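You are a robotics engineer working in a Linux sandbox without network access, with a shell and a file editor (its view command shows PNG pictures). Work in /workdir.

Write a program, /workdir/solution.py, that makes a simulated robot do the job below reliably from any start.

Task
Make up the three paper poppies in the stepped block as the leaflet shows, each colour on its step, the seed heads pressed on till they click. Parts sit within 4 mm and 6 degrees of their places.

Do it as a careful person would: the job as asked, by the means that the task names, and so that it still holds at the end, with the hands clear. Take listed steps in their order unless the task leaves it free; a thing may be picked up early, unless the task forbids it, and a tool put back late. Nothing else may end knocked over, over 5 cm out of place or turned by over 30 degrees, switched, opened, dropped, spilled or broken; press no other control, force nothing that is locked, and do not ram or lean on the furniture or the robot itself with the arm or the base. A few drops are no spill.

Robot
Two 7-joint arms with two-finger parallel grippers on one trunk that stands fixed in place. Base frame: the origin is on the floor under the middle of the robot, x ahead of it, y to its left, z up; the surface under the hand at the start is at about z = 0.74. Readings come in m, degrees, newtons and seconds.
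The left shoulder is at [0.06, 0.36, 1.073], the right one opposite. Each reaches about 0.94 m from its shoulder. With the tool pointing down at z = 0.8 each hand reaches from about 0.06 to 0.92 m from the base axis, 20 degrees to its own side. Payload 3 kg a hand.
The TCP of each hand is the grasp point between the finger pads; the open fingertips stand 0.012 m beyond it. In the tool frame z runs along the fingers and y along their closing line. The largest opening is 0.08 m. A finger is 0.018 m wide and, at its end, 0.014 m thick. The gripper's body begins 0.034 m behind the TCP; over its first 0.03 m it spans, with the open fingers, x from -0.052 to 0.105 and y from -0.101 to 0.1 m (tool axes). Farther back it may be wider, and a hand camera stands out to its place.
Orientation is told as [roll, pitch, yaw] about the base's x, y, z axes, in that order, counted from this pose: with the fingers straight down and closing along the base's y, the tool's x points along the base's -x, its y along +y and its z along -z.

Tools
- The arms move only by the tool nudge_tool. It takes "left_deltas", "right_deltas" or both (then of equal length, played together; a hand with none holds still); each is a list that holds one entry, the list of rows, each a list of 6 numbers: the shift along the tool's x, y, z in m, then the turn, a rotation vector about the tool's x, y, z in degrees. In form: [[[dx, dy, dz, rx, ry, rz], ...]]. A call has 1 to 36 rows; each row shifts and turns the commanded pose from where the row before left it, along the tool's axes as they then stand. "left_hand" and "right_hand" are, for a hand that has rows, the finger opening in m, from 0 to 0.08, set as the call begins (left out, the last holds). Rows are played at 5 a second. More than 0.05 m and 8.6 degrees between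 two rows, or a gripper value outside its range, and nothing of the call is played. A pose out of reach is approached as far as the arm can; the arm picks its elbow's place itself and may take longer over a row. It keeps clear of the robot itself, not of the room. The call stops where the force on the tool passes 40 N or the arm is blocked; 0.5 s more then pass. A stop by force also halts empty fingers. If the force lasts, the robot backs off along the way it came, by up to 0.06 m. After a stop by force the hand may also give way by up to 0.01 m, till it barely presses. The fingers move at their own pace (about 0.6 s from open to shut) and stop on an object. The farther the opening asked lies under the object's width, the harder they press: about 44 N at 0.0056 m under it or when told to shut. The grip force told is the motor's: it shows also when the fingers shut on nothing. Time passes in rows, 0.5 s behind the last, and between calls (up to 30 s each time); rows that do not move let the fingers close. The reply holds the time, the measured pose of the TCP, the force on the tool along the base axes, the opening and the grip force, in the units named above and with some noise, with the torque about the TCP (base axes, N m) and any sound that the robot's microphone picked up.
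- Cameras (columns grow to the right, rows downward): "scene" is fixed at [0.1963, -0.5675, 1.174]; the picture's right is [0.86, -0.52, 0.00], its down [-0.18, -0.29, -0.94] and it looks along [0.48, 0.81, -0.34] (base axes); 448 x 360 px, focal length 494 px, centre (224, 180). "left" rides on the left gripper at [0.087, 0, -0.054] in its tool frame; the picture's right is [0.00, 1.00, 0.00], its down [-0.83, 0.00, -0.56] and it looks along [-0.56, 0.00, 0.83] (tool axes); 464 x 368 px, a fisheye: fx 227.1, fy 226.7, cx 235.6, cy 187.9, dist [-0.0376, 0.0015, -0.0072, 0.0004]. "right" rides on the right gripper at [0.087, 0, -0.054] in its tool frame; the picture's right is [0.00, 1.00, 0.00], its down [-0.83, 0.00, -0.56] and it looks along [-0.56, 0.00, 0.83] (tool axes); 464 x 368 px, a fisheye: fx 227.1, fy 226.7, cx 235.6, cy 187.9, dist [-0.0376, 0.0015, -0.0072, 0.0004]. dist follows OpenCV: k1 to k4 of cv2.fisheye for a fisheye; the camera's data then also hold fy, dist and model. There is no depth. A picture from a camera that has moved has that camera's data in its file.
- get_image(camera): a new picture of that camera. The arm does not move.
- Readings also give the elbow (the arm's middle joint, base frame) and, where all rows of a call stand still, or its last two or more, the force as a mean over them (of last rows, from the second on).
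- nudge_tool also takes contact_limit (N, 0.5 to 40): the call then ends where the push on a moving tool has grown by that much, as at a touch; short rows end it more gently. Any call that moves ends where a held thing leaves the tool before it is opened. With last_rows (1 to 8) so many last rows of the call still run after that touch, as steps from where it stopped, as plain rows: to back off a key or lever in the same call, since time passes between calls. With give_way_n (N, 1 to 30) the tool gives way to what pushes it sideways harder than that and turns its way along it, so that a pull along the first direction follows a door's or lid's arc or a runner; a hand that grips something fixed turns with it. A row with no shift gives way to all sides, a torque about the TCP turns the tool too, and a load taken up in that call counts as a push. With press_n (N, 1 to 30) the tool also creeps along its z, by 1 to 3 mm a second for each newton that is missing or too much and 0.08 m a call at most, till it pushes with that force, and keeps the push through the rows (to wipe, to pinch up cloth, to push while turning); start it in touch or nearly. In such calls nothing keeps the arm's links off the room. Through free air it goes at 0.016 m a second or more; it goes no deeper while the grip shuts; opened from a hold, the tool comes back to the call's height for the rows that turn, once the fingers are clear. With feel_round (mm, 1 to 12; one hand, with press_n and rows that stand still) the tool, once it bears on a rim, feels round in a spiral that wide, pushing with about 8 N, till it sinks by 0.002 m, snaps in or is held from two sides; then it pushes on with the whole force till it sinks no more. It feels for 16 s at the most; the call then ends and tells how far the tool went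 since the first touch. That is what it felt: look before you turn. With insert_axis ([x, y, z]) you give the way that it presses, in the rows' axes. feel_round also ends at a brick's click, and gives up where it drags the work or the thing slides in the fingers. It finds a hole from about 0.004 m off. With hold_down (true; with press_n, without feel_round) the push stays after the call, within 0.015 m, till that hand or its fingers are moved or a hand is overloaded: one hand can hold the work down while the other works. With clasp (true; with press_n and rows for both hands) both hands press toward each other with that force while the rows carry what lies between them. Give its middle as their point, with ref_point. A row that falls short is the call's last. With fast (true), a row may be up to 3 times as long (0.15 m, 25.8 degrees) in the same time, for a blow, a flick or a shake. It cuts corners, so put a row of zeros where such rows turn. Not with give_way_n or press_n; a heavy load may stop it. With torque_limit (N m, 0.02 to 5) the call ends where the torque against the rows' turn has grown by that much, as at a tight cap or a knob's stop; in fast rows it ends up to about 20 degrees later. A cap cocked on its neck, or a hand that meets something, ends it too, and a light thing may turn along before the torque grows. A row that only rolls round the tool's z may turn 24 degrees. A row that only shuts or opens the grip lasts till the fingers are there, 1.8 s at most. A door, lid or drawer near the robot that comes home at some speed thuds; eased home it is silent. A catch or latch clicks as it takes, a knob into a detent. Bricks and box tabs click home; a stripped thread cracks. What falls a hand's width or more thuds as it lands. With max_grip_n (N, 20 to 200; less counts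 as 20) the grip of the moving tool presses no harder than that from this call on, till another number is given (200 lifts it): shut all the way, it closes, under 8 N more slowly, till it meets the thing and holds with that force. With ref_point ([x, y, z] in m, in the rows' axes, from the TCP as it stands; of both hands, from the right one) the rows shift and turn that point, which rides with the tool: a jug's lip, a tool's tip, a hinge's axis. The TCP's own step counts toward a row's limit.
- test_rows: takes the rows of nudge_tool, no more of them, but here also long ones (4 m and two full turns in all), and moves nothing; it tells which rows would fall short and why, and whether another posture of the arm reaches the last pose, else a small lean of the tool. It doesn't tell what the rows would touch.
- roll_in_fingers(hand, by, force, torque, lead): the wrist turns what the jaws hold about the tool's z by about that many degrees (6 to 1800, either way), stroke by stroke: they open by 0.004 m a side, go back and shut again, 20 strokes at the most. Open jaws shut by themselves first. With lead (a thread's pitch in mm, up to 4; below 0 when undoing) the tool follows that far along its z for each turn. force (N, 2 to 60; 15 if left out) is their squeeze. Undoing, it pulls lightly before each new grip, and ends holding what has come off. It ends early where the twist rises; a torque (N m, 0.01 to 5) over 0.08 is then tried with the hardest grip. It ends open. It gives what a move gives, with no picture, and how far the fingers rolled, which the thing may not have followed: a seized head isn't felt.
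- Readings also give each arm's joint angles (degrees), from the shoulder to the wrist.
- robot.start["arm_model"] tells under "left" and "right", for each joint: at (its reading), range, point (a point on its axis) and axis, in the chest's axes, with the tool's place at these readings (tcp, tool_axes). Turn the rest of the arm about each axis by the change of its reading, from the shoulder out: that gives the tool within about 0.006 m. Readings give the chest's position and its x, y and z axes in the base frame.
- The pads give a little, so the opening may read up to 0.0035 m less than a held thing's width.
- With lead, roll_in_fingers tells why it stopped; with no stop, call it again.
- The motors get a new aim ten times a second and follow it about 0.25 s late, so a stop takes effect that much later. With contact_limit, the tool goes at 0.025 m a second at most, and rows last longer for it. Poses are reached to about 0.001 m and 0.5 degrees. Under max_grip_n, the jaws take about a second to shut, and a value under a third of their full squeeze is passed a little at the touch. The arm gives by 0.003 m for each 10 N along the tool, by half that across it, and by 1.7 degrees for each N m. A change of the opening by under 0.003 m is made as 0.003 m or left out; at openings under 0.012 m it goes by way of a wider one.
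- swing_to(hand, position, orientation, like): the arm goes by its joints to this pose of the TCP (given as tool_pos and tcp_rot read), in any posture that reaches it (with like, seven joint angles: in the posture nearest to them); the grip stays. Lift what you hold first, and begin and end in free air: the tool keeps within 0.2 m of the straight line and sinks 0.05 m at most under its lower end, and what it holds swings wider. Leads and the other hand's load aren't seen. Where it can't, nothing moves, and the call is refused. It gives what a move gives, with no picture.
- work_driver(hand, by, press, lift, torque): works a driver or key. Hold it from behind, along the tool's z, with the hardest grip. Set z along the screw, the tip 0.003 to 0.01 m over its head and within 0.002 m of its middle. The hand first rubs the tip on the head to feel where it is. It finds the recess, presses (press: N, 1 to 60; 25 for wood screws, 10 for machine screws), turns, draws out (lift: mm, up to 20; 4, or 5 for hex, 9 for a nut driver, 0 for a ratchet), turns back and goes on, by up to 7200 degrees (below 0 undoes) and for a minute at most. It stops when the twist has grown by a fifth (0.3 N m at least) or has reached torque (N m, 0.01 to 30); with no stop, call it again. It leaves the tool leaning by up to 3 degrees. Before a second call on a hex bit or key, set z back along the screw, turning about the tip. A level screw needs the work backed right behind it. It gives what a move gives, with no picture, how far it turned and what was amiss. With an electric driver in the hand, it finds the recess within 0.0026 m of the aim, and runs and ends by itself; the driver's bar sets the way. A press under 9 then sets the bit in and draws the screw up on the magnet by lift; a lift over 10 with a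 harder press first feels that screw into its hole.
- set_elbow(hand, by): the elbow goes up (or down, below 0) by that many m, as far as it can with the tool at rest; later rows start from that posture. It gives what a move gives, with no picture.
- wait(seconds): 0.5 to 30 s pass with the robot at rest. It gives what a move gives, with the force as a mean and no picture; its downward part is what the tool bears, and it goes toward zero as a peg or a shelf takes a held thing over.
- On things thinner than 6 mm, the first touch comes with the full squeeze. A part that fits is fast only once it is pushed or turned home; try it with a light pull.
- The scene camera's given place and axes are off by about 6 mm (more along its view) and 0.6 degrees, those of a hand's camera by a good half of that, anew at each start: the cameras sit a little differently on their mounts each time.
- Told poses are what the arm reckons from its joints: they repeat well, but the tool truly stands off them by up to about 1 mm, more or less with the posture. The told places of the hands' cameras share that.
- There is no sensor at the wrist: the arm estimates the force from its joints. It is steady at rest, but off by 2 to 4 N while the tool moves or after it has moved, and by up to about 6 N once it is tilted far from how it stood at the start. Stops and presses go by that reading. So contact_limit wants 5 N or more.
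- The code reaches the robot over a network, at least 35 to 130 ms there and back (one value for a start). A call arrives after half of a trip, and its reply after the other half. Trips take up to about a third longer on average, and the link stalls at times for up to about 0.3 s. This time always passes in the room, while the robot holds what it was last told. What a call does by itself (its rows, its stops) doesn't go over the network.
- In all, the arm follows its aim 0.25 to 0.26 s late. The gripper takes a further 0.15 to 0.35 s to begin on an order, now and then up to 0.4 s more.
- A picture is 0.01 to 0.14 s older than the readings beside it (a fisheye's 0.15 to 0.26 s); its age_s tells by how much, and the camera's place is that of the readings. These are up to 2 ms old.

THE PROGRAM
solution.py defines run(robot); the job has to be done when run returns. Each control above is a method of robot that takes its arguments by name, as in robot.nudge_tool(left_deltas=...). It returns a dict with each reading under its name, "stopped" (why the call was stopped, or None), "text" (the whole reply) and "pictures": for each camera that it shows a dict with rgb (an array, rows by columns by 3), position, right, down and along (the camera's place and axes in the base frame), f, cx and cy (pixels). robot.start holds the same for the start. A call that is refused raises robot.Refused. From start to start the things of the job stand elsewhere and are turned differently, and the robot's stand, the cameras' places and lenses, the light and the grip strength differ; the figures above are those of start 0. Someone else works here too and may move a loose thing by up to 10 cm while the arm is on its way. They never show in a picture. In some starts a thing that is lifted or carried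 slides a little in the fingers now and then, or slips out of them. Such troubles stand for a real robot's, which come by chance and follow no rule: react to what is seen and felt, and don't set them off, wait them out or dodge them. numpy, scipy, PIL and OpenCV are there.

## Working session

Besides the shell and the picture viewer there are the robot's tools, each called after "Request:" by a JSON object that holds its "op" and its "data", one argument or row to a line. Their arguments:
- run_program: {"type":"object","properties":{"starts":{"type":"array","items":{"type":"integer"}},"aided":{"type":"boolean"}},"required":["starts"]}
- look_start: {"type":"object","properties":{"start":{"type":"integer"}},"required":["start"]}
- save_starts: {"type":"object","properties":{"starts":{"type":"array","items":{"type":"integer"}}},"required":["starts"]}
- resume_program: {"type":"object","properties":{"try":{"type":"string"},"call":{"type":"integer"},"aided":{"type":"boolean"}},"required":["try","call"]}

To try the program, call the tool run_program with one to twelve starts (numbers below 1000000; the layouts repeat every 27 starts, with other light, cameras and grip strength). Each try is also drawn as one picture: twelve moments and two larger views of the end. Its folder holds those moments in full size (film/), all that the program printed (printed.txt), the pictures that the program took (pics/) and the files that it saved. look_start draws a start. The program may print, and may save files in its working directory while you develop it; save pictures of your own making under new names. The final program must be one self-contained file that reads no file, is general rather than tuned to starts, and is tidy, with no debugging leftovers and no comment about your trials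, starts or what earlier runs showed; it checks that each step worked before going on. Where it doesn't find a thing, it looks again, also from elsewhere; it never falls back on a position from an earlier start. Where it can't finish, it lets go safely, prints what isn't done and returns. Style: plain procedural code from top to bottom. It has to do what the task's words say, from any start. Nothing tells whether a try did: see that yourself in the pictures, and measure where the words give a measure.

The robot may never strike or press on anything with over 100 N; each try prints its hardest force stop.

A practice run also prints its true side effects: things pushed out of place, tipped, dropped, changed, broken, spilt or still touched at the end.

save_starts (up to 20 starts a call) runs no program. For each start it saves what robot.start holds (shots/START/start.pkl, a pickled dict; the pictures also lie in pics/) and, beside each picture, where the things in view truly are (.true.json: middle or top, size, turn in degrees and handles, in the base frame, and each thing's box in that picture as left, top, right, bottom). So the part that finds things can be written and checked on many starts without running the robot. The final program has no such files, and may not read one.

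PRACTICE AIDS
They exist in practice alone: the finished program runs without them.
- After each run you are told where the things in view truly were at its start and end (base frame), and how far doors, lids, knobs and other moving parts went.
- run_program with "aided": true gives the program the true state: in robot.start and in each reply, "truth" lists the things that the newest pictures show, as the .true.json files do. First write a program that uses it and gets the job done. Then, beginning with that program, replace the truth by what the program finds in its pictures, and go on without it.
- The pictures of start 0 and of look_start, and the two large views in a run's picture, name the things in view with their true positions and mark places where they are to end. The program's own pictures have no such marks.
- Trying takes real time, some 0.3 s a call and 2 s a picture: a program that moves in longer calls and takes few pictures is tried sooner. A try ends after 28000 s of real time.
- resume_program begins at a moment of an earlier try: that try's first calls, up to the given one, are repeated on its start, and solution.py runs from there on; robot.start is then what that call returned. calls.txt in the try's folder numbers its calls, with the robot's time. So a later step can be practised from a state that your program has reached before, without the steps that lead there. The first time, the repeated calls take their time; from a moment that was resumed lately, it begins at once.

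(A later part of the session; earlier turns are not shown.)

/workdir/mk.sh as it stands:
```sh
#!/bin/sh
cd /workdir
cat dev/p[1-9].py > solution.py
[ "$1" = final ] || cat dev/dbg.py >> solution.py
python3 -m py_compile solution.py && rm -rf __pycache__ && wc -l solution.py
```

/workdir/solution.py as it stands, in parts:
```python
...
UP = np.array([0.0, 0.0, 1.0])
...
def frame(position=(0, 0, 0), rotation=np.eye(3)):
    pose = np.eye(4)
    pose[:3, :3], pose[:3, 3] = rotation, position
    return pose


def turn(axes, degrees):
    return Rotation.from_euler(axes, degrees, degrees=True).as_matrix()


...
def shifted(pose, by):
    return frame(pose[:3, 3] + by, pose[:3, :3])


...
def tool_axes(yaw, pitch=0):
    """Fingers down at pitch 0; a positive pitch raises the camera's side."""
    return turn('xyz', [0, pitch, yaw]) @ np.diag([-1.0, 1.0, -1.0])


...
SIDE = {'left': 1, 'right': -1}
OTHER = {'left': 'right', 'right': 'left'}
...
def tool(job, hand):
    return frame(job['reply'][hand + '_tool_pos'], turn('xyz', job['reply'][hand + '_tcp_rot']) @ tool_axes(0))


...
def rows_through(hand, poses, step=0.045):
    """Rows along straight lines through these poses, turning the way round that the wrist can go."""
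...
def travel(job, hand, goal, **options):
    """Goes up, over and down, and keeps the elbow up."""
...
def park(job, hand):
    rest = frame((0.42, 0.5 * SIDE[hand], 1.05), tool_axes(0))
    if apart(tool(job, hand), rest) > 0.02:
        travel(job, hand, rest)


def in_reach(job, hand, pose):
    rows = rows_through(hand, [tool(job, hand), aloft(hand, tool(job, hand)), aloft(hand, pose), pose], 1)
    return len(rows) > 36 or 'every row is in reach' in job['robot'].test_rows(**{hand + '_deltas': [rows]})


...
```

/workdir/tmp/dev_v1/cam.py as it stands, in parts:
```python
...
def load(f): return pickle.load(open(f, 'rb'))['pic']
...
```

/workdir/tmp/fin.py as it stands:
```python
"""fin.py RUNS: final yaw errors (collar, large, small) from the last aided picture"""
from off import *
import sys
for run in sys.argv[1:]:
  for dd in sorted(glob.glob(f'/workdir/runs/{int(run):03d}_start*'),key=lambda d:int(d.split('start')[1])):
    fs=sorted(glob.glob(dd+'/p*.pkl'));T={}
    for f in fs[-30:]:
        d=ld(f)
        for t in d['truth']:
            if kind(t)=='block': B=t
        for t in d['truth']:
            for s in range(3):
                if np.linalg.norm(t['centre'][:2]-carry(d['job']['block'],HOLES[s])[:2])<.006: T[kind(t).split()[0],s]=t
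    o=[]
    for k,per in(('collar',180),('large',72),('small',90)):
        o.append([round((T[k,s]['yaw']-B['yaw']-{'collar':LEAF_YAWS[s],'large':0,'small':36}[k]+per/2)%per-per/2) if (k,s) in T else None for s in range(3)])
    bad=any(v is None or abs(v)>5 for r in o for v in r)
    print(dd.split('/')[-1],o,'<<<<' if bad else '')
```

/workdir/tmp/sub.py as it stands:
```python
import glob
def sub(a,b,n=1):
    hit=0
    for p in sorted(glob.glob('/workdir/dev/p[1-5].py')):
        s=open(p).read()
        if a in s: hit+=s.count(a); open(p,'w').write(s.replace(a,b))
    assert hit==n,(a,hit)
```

```bash
cd /workdir && ls runs/052_start134/ | grep -v pkl; ls runs/052_start134/film; cat dev/e22.py | head -60; cat shots/0/pics/*right*.true.json 2>/dev/null | head -c 1500
```

```text
calls.txt
film
film.png
log.txt
pics
printed.txt
solution.py
00_0s.png
01_41s.png
02_74s.png
03_116s.png
04_168s.png
05_211s.png
06_295s.png
07_366s.png
08_503s.png
09_692s.png
10_767s.png
11_883s.png

def run(robot):
    job = {'robot': robot, 'reply': robot.start, 'heard': [], 'mount': {}, 'wood': {}, 'surveyed': False,
           'loose': [], 'fixtures': [], 'unknown': [], 'tried': [], 'held': None, 'moves': Counter(),
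           'built': [[], [], []], 'undone': []}
    job['aim'] = {hand: tool(job, hand) for hand in SIDE}; hand = 'left'
    for kind in recipe(2)[:4]: build(job, kind, 2)
    g = shifted(tool(job, hand), -UP * .0455)
    rng = np.random.default_rng(int(g[0, 3] * 1e5))
    def yaws():
        look(job, hand)
        return {t[0].split()[0]: t[2] for t in tr(('small pink', 'large pink', 'stem', 'collar'), g[:3, 3])}
    y0 = yaws(); out = {}
    for k in range(9):
        for n, (dz, stages) in enumerate(((.001, ()), (.001, (.017, .014)), (.001, (.0155,)), (0, ()), (0, (.017, .014)), (0, (.0155,)), (-.001, (.017, .014)))):
            G = frame(g[:3, 3], turn('z', rng.uniform(-30, 30)) @ g[:3, :3])
            move(job, hand, shifted(G, UP * .02), G, step=.012); settle(job, hand, G)
            w = set_fingers(job, hand, .020); z = tool(job, hand)[2, 3]
            move(job, hand, shifted(job['aim'][hand], [*rng.normal(0, .0004, 2), .006]), step=.01)
            move(job, hand, shifted(job['aim'][hand], UP * (z + dz - tool(job, hand)[2, 3])), step=.004); e = tool(job, hand)[2, 3] - z
            ws = [set_fingers(job, hand, s) for s in stages]
            set_fingers(job, hand, .005)
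            move(job, hand, shifted(G, UP * .04), step=.02); y1 = yaws()
            d = [(y1[n] - y0[n] + 180) % 360 - 180 if n in y0 and n in y1 else 99 for n in ('small', 'large', 'collar')]
            log('EXP', n, round(e * 1000, 1), w, ws, d); y0 = y1
            out.setdefault((dz, stages), []).append(max(d, key=abs))
    for key, v in out.items(): print(key, v)
{"time_s": 0.0, "things": [{"name": "stepped block", "centre": [0.649, 0.236, 0.767], "size": [0.282, 0.072, 0.054], "yaw": -93.0, "tilt": 0, "foot_top_z": [0.74, 0.794], "box": [365, 122, 457, 176]}, {"name": "poppy stem", "centre": [0.783, 0.013, 0.814], "size": [0.016, 0.016, 0.137], "yaw": -85.0, "tilt": 0, "foot_top_z": [0.746, 0.883], "box": [327, 198, 351, 241]}, {"name": "leaf collar", "centre": [0.482, 0.094, 0.751], "size": [0.088, 0.024, 0.021], "yaw": -173.0, "tilt": 0, "foot_top_z": [0.74, 0.761], "box": [372, 43, 404, 96]}, {"name": "large orange petal cup", "centre": [0.643, 0.011, 0.754], "size": [0.084, 0.08, 0.029], "yaw": 101.0, "tilt": 0, "foot_top_z": [0.74, 0.769], "box": [324, 120, 364, 162]}, {"name": "small orange petal cup", "centre": [0.758, 0.451, 0.753], "size": [0.058, 0.055, 0.027], "yaw": -163.0, "tilt": 0, "foot_top_z": [0.74, 0.767], "box": [438, 181, 450, 198]}, {"name": "poppy stem", "centre": [0.787, -0.038, 0.814], "size": [0.016, 0.016, 0.137], "yaw": -85.0, "tilt": 0, "foot_top_z": [0.746, 0.883], "box": [305, 201, 327, 243]}, {"name": "leaf collar", "centre": [0.545, 0.006, 0.751], "size": [0.088, 0.024, 0.021], "yaw": 119.0, "tilt": 0, "foot_top_z": [0.74, 0.761], "box": [325, 74, 371, 108]}, {"name": "large yellow petal cup", "centre": [0.441, 0.45, 0.754], "size": [0.084, 0.08, 0.029], "yaw": 124.0, "tilt": 0, "foot_top_z": [0.74, 0.769], "box": [461, 89, 467, 106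]}, {"name": "small yellow petal cup", "centre": [0.538, 0.256, 0.753]
```

```bash
cd /workdir
cp -r dev tmp/dev_052 && cat > dev/e26.py <<'EOF'
def run(robot):
    job = {'robot': robot, 'reply': robot.start, 'heard': []}
    job['aim'] = {hand: tool(job, hand) for hand in SIDE}
    park(job, 'right')
    for hand in SIDE:
        park(job, OTHER[hand])
        for bx, by in ((.57, .2), (.57, .39), (.65, .12), (.65, .3), (.65, .45), (.73, .2), (.73, .4)):
            try: travel(job, hand, frame((bx - .11, by, .93), tool_axes(0)))
            except Trouble as t: print(hand, bx, by, t); continue
            out = []
            for yaw in (-12, 12):
              for pitch in (65, 75):
                ahead = turn('z', yaw)[:, 0]; A = tool_axes(yaw + 180, pitch)
                P = frame((bx, by, .815), A)
                rows = rows_through(hand, [tool(job, hand), shifted(tool(job, hand), UP * .07), frame(P[:3, 3] - .07 * ahead + UP * .17, A), shifted(P, -.07 * ahead), P], 1)
                rows = rows_through(hand, [tool(job, hand), shifted(P, -.09 * ahead + UP * .1), shifted(P, -.07 * ahead), P], 1)
                t = robot.test_rows(**{hand + '_deltas': [rows]})
                out.append('ok' if 'every row is in reach' in t else f'[{len(rows)}] ' + t[:110].replace('\n', ' '))
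                out.append(in_reach(job, hand, shifted(P, -.07 * ahead)))
            print(hand, bx, by, out)
EOF
cat dev/p[1-5].py dev/e26.py > solution.py
```

```text
(no output)
```

Request:
{"op": "run_program", "data": {
  "starts": [7],
  "aided": true
}}

```text
start 7: the program crashed; ended at 6 s after 3 calls; force stops 0; side effects: none; picture: runs/053_start7/film.png
truly, at the start (base frame, m): stepped block middle [0.571, 0.293, 0.767], turned 92.0 degrees; poppy stem middle [0.808, 0.116, 0.814], turned -88.0 degrees; leaf collar middle [0.439, 0.358, 0.751], turned 124.0 degrees; large orange petal cup middle [0.455, 0.15, 0.754], turned -90.0 degrees; small orange petal cup middle [0.803, 0.455, 0.753], turned 32.0 degrees; poppy stem middle [0.81, 0.064, 0.814], turned -88.0 degrees; leaf collar middle [0.496, 0.021, 0.751], turned -103.0 degrees; large yellow petal cup middle [0.498, 0.501, 0.754], turned 76.0 degrees; small yellow petal cup middle [0.733, -0.054, 0.753], turned 5.0 degrees; poppy stem middle [0.813, 0.012, 0.814], turned -88.0 degrees; leaf collar middle [0.589, -0.054, 0.751], turned 21.0 degrees; large pink petal cup middle [0.692, 0.45, 0.754], turned 19.0 degrees; small pink petal cup middle [0.79, 0.241, 0.753], turned -150.0 degrees; seed head middle [0.574, 0.014, 0.749], turned -19.0 degrees; seed head middle [0.413, 0.282, 0.749], turned -62.0 degrees; seed head middle [0.566, 0.099, 0.749], turned -152.0 degrees
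truly, at the end (base frame, m): stepped block middle [0.571, 0.293, 0.767], turned 92.0 degrees; poppy stem middle [0.808, 0.116, 0.814], turned -88.0 degrees; leaf collar middle [0.439, 0.358, 0.751], turned 124.0 degrees; large orange petal cup middle [0.455, 0.15, 0.754], turned -90.0 degrees; small orange petal cup middle [0.803, 0.455, 0.753], turned 32.0 degrees; poppy stem middle [0.81, 0.064, 0.814], turned -88.0 degrees; leaf collar middle [0.496, 0.021, 0.751], turned -103.0 degrees; large yellow petal cup middle [0.498, 0.501, 0.754], turned 76.0 degrees; small yellow petal cup middle [0.733, -0.054, 0.753], turned 5.0 degrees; poppy stem middle [0.813, 0.012, 0.814], turned -88.0 degrees; leaf collar middle [0.589, -0.054, 0.751], turned 21.0 degrees; large pink petal cup middle [0.692, 0.45, 0.754], turned 19.0 degrees; small pink petal cup middle [0.79, 0.241, 0.753], turned -150.0 degrees; seed head middle [0.574, 0.014, 0.749], turned -19.0 degrees; seed head middle [0.413, 0.282, 0.749], turned -62.0 degrees; seed head middle [0.566, 0.099, 0.749], turned -152.0 degrees
Traceback (most recent call last):
  File "solution.py", line 1384, in run
    try: travel(job, hand, frame((bx - .11, by, .93), tool_axes(0)))
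         ~~~~~~^^^^^^^^^^^^^^^^^^^^^^^^^^^^^^^^^^^^^^^^^^^^^^^^^^^^^
  File "solution.py", line 536, in travel
    move(job, hand, goal, **({'contact_limit': 12} if crowding(job, hand, goal, 0.03) > 0.3 else {'step': 0.03}))
                                                      ~~~~~~~~^^^^^^^^^^^^^^^^^^^^^^^
  File "solution.py", line 657, in crowding
    depths = [np.maximum(level[at] - height, 0) for level in job['unknown']]
                                                             ~~~^^^^^^^^^^^
KeyError: 'unknown'
```

```bash
cd /workdir && sed -i "s/'heard': \[\]}/'heard': [], 'unknown': [np.zeros(GRID.shape[:2], np.float32)] * 4}/" dev/e26.py && cat dev/p[1-5].py dev/e26.py > solution.py
```

```text
(no output)
```

Request:
{"op": "run_program", "data": {
  "starts": [7],
  "aided": true
}}

```text
start 7: the program crashed; ended at 8 s after 5 calls; force stops 0; side effects: none; picture: runs/054_start7/film.png
truly, at the start (base frame, m): stepped block middle [0.571, 0.293, 0.767], turned 92.0 degrees; poppy stem middle [0.808, 0.116, 0.814], turned -88.0 degrees; leaf collar middle [0.439, 0.358, 0.751], turned 124.0 degrees; large orange petal cup middle [0.455, 0.15, 0.754], turned -90.0 degrees; small orange petal cup middle [0.803, 0.455, 0.753], turned 32.0 degrees; poppy stem middle [0.81, 0.064, 0.814], turned -88.0 degrees; leaf collar middle [0.496, 0.021, 0.751], turned -103.0 degrees; large yellow petal cup middle [0.498, 0.501, 0.754], turned 76.0 degrees; small yellow petal cup middle [0.733, -0.054, 0.753], turned 5.0 degrees; poppy stem middle [0.813, 0.012, 0.814], turned -88.0 degrees; leaf collar middle [0.589, -0.054, 0.751], turned 21.0 degrees; large pink petal cup middle [0.692, 0.45, 0.754], turned 19.0 degrees;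 small pink petal cup middle [0.79, 0.241, 0.753], turned -150.0 degrees; seed head middle [0.574, 0.014, 0.749], turned -19.0 degrees; seed head middle [0.413, 0.282, 0.749], turned -62.0 degrees; seed head middle [0.566, 0.099, 0.749], turned -152.0 degrees
truly, at the end (base frame, m): stepped block middle [0.571, 0.293, 0.767], turned 92.0 degrees; poppy stem middle [0.808, 0.116, 0.814], turned -88.0 degrees; leaf collar middle [0.439, 0.358, 0.751], turned 124.0 degrees; large orange petal cup middle [0.455, 0.15, 0.754], turned -90.0 degrees; small orange petal cup middle [0.803, 0.455, 0.753], turned 32.0 degrees; poppy stem middle [0.81, 0.064, 0.814], turned -88.0 degrees; leaf collar middle [0.496, 0.021, 0.751], turned -103.0 degrees; large yellow petal cup middle [0.498, 0.501, 0.754], turned 76.0 degrees; small yellow petal cup middle [0.733, -0.054, 0.753], turned 5.0 degrees; poppy stem middle [0.813, 0.012, 0.814], turned -88.0 degrees; leaf collar middle [0.589, -0.054, 0.751], turned 21.0 degrees; large pink petal cup middle [0.692, 0.45, 0.754], turned 19.0 degrees; small pink petal cup middle [0.79, 0.241, 0.753], turned -150.0 degrees; seed head middle [0.574, 0.014, 0.749], turned -19.0 degrees; seed head middle [0.413, 0.282, 0.749], turned -62.0 degrees; seed head middle [0.566, 0.099, 0.749], turned -152.0 degrees
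Traceback (most recent call last):
  File "solution.py", line 1394, in run
    out.append('ok' if 'every row is in reach' in t else f'[{len(rows)}] ' + t[:110].replace('\n', ' '))
                                                                             ~^^^^^^
KeyError: slice(None, 110, None)
```

```bash
cd /workdir && sed -i "s/t\[:110\].replace('\\\\n', ' ')/t['text'][:130].replace('\\\\n', ' ')/" dev/e26.py && sed -i "s/^            print(hand, bx, by, out)/            print(hand, bx, by, out)\n    print(t)/" dev/e26.py && grep -n "text\|print(t)" dev/e26.py; cat dev/p[1-5].py dev/e26.py > solution.py
```

```text
18:                out.append('ok' if 'every row is in reach' in t else f'[{len(rows)}] ' + t['text'][:130].replace('\n', ' '))
21:    print(t)
```

Request:
{"op": "run_program", "data": {
  "starts": [7],
  "aided": true
}}

```text
start 7: the program crashed; ended at 65 s after 111 calls; force stops 1, the hardest at 56 N; side effects: none; picture: runs/055_start7/film.png
truly, at the start (base frame, m): stepped block middle [0.571, 0.293, 0.767], turned 92.0 degrees; poppy stem middle [0.808, 0.116, 0.814], turned -88.0 degrees; leaf collar middle [0.439, 0.358, 0.751], turned 124.0 degrees; large orange petal cup middle [0.455, 0.15, 0.754], turned -90.0 degrees; small orange petal cup middle [0.803, 0.455, 0.753], turned 32.0 degrees; poppy stem middle [0.81, 0.064, 0.814], turned -88.0 degrees; leaf collar middle [0.496, 0.021, 0.751], turned -103.0 degrees; large yellow petal cup middle [0.498, 0.501, 0.754], turned 76.0 degrees; small yellow petal cup middle [0.733, -0.054, 0.753], turned 5.0 degrees; poppy stem middle [0.813, 0.012, 0.814], turned -88.0 degrees; leaf collar middle [0.589, -0.054, 0.751], turned 21.0 degrees; large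 pink petal cup middle [0.692, 0.45, 0.754], turned 19.0 degrees; small pink petal cup middle [0.79, 0.241, 0.753], turned -150.0 degrees; seed head middle [0.574, 0.014, 0.749], turned -19.0 degrees; seed head middle [0.413, 0.282, 0.749], turned -62.0 degrees; seed head middle [0.566, 0.099, 0.749], turned -152.0 degrees
truly, at the end (base frame, m): stepped block middle [0.571, 0.293, 0.767], turned 92.0 degrees; poppy stem middle [0.808, 0.116, 0.814], turned -88.0 degrees; leaf collar middle [0.439, 0.358, 0.751], turned 124.0 degrees; large orange petal cup middle [0.455, 0.15, 0.754], turned -90.0 degrees; small orange petal cup middle [0.803, 0.455, 0.753], turned 32.0 degrees; poppy stem middle [0.81, 0.064, 0.814], turned -88.0 degrees; leaf collar middle [0.496, 0.021, 0.751], turned -103.0 degrees; large yellow petal cup middle [0.498, 0.501, 0.754], turned 76.0 degrees; small yellow petal cup middle [0.733, -0.054, 0.753], turned 5.0 degrees; poppy stem middle [0.813, 0.012, 0.814], turned -88.0 degrees; leaf collar middle [0.589, -0.054, 0.751], turned 21.0 degrees; large pink petal cup middle [0.692, 0.45, 0.754], turned 19.0 degrees; small pink petal cup middle [0.79, 0.241, 0.753], turned -150.0 degrees; seed head middle [0.574, 0.014, 0.749], turned -19.0 degrees; seed head middle [0.413, 0.282, 0.749], turned -62.0 degrees; seed head middle [0.566, 0.099, 0.749], turned -152.0 degrees
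False]
left 0.73 0.2 ['[35] left hand would fall short: row 34, 35 (row 34: joint 5 at its end (1 is at the shoulder); short by 0.095 m and 0.0 degrees; no cl', False, '[36] left hand would fall short: row 34, 35, 36 (row 34: joint 5 at its end (1 is at the shoulder); short by 0.001 m and 8.0 degrees; n', False, 'ok', True, 'ok', True]
left 0.73 0.4 ['[35] left hand would fall short: row 34 (row 34: joint 2, 5 at its end (1 is at the shoulder); short by 0.013 m and 1.0 degrees; anothe', False, '[36] left hand would fall short: row 31, 32, 33, 34, 35, 36 (row 31: joint 5 at its end (1 is at the shoulder); short by 0.001 m and 8.', False, 'ok', True, 'ok', True]
right 0.57 0.2 ['[32] right hand would fall short: row 14, 15, 16, 17, 18, 19, 20, 21, 22, 23, 24, 25, 26, 27, 28, 29, 30, 31, 32 (row 14: the arm is st', False, '[33] right hand would fall short: row 12, 13, 14, 15, 16, 17, 18, 19, 20, 21, 22, 23, 24, 25, 26, 27, 28, 29, 30, 31, 32, 33 (row 12: t', False, 'ok', False, 'ok', False]
right 0.57 0.39 the right hand did not get there: stopped in row 7 (left hand): the force on the tool passed its limit at 56 N (the readings are from after the stop) (hand on the other arm); the commanded pose is now the measured one
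right 0.65 0.12 ['ok', False, 'ok', False, 'ok', True, 'ok', True]
right 0.65 0.3 the right hand did not get there: out of reach
right 0.65 0.45 the right hand did not get there: out of reach
right 0.73 0.2 ['[32] right hand would fall short: row 3, 4, 5, 6, 7, 8, 9, 10, 11, 12, 13, 14, 15, 16, 17, 18, 19, 20, 21, 22, 23, 24, 25, 26, 27, 28, ', False, '[33] right hand would fall short: row 3, 4, 5, 6, 7, 8, 9, 10, 11, 12, 13, 14, 15, 16, 17, 18, 19, 20, 21, 22, 23, 24, 25, 26, 27, 28, ', False, '[35] right hand would fall short: row 3, 4, 5, 6, 7, 8, 9, 10, 11, 12, 13, 14, 15, 16, 17, 18, 19, 20, 21, 22, 23, 24, 25, 26, 27, 28, ', False, '[36] right hand would fall short: row 3, 4, 5, 6, 7, 8, 9, 10, 11, 12, 13, 14, 15, 16, 17, 18, 19, 20, 21, 22, 23, 24, 25, 26, 27, 28, ', False]
right 0.73 0.4 the right hand did not get there: out of reach
Traceback (most recent call last):
  File "solution.py", line 1397, in run
    print(t)
          ^
UnboundLocalError: cannot access local variable 't' where it is not associated with a value
```

```bash
cd /workdir && cut -c1-420 runs/055_start7/printed.txt | head -7; python3 - <<'EOF'
import pickle
s=pickle.load(open('/workdir/shots/7/start.pkl','rb'))
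for h in ('left','right'):
    print(h,[ (j['at'],j['range']) for j in s['arm_model'][h]['joints']] if 'joints' in s['arm_model'][h] else s['arm_model'][h])
EOF
```

```text
left 0.57 0.2 ['[35] left hand would fall short: row 34, 35 (row 34: joint 5 at its end (1 is at the shoulder); short by 0.099 m and 2.0 degrees; no cl', False, '[36] left hand would fall short: row 34 (row 34: joint 5 at its end (1 is at the shoulder); short by 0.0 m and 3.0 degrees; another pos', False, 'ok', True, 'ok', True]
left 0.57 0.39 ['[35] left hand would fall short: row 34, 35 (row 34: joint 2, 5 at its end (1 is at the shoulder); short by 0.047 m and 1.0 degrees; an', False, '[36] left hand would fall short: row 30, 31, 32, 33, 34, 35, 36 (row 30: joint 5 at its end (1 is at the shoulder); short by 0.001 m an', False, '[32] left hand would fall short: row 32 (row 32: joint 5 at its end (1 is at the shoulder); short by 0.031 m an
left 0.65 0.12 ['ok', True, 'ok', True, 'ok', True, 'ok', True]
left 0.65 0.3 ['[35] left hand would fall short: row 34, 35 (row 34: joint 2, 5 at its end (1 is at the shoulder); short by 0.092 m and 1.0 degrees; no', False, '[36] left hand would fall short: row 32, 33, 34, 35, 36 (row 32: joint 5 at its end (1 is at the shoulder); short by 0.001 m and 6.0 de', False, 'ok', True, 'ok', True]
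left 0.65 0.45 ['ok', True, '[36] left hand would fall short: row 30, 31, 32, 33, 34, 35, 36 (row 30: joint 5 at its end (1 is at the shoulder); short by 0.001 m an', False, '[32] left hand would fall short: row 30, 31, 32 (row 30: joint 5 at its end (1 is at the shoulder); short by 0.001 m and 5.0 degrees; n', False, '[33] left hand would fall short: row 31, 32, 33 (row 31: joint 5 at its end (1 is at the shoulder);
left 0.73 0.2 ['[35] left hand would fall short: row 34, 35 (row 34: joint 5 at its end (1 is at the shoulder); short by 0.095 m and 0.0 degrees; no cl', False, '[36] left hand would fall short: row 34, 35, 36 (row 34: joint 5 at its end (1 is at the shoulder); short by 0.001 m and 8.0 degrees; n', False, 'ok', True, 'ok', True]
left 0.73 0.4 ['[35] left hand would fall short: row 34 (row 34: joint 2, 5 at its end (1 is at the shoulder); short by 0.013 m and 1.0 degrees; anothe', False, '[36] left hand would fall short: row 31, 32, 33, 34, 35, 36 (row 31: joint 5 at its end (1 is at the shoulder); short by 0.001 m and 8.', False, 'ok', True, 'ok', True]
left {'at': [0.72, -10.87, 1.33, 132.07, 0.25, 58.72, 1.83], 'range': [[-164.0, 164.0], [-99.0, 99.0], [-164.0, 164.0], [6.0, 174.0], [-164.0, 164.0], [-33.0, 179.0], [-209.0, 119.0]], 'point': [[0.06, 0.36, 0.0], [0.06, 0.36, 0.0], [0.0004, 0.3607, 0.3103], [0.0814, 0.3578, 0.3259], [0.4524, 0.3453, 0.1975], [0.4524, 0.3453, 0.1975], [0.5404, 0.3424, 0.0906]], 'axis': [[0.0, 0.0, -1.0], [0.0125, 0.9999, 0.0], [0.1886, -0.0024, -0.9821], [0.0353, 0.9994, 0.0044], [-0.8549, 0.0279, 0.5181], [0.033, 0.9995, 0.0007], [-0.0013, -0.0006, 1.0]], 'slides': [False, False, False, False, False, False, False], 'tcp': [0.5406, 0.3425, -0.0094], 'tool_axes': [[-1.0, 0.0011, -0.0013], [0.0011, 1.0, 0.0006], [0.0013, 0.0006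, -1.0]]}
right {'at': [32.84, -13.92, 9.22, 130.74, 2.46, 63.03, 40.62], 'range': [[-164.0, 164.0], [-99.0, 99.0], [-164.0, 164.0], [6.0, 174.0], [-164.0, 164.0], [-33.0, 179.0], [-209.0, 119.0]], 'point': [[0.06, -0.36, 0.0], [0.06, -0.36, 0.0], [-0.0039, -0.4012, 0.3067], [0.0554, -0.3473, 0.3263], [0.341, -0.0972, 0.2256], [0.341, -0.0972, 0.2256], [0.4077, -0.0398, 0.1186]], 'axis': [[0.0, 0.0, 1.0], [-0.5423, 0.8402, 0.0], [-0.2021, -0.1305, 0.9706], [-0.666, 0.745, -0.0386], [0.676, 0.5808, -0.4536], [-0.6518, 0.7584, -0.0003], [0.0002, -0.0002, -1.0]], 'slides': [False, False, False, False, False, False, False], 'tcp': [0.4077, -0.0398, 0.0186], 'tool_axes': [[-1.0, -0.001, -0.0002], [-0.001, 1.0, -0.0002], [0.0002, -0.0002, -1.0]]}
```

View /workdir/runs/052_start140/film.png

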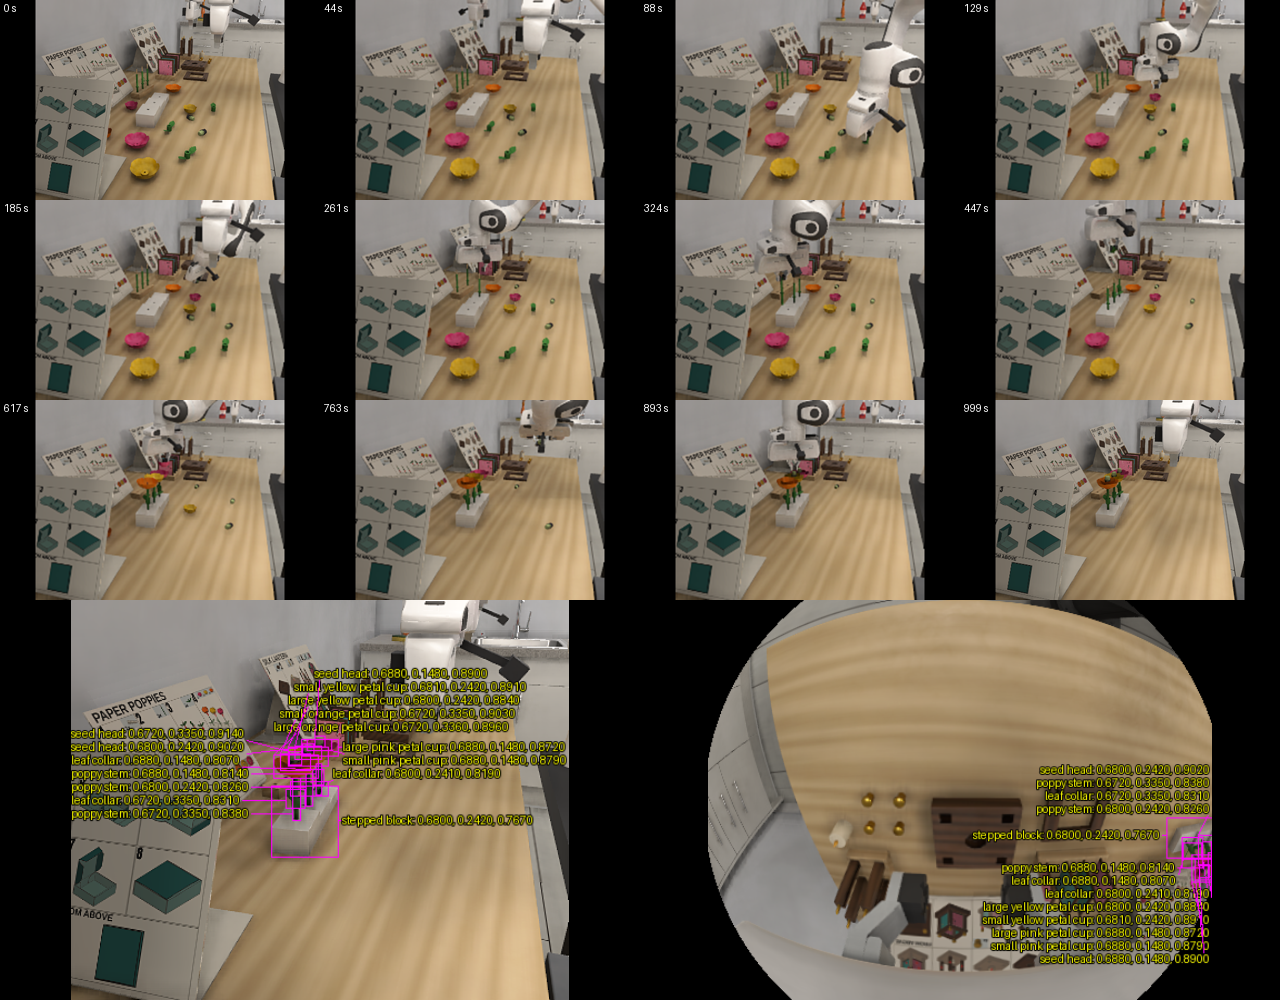

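```bash
cd /workdir/tmp && python3 - <<'EOF'
from sub import sub
sub("""    rest = frame((0.42, 0.5 * SIDE[hand], 1.05), tool_axes(0))
""","""    rest = frame(REST[hand], tool_axes(0))
""")
sub("""CRUISE = 1.03
""","""REST = {'left': (0.4, 0.65, 1.05), 'right': (0.42, -0.5, 1.05)}
CRUISE = 1.03
""")
EOF
cd .. && ./mk.sh
```

```text
1456 solution.py
```

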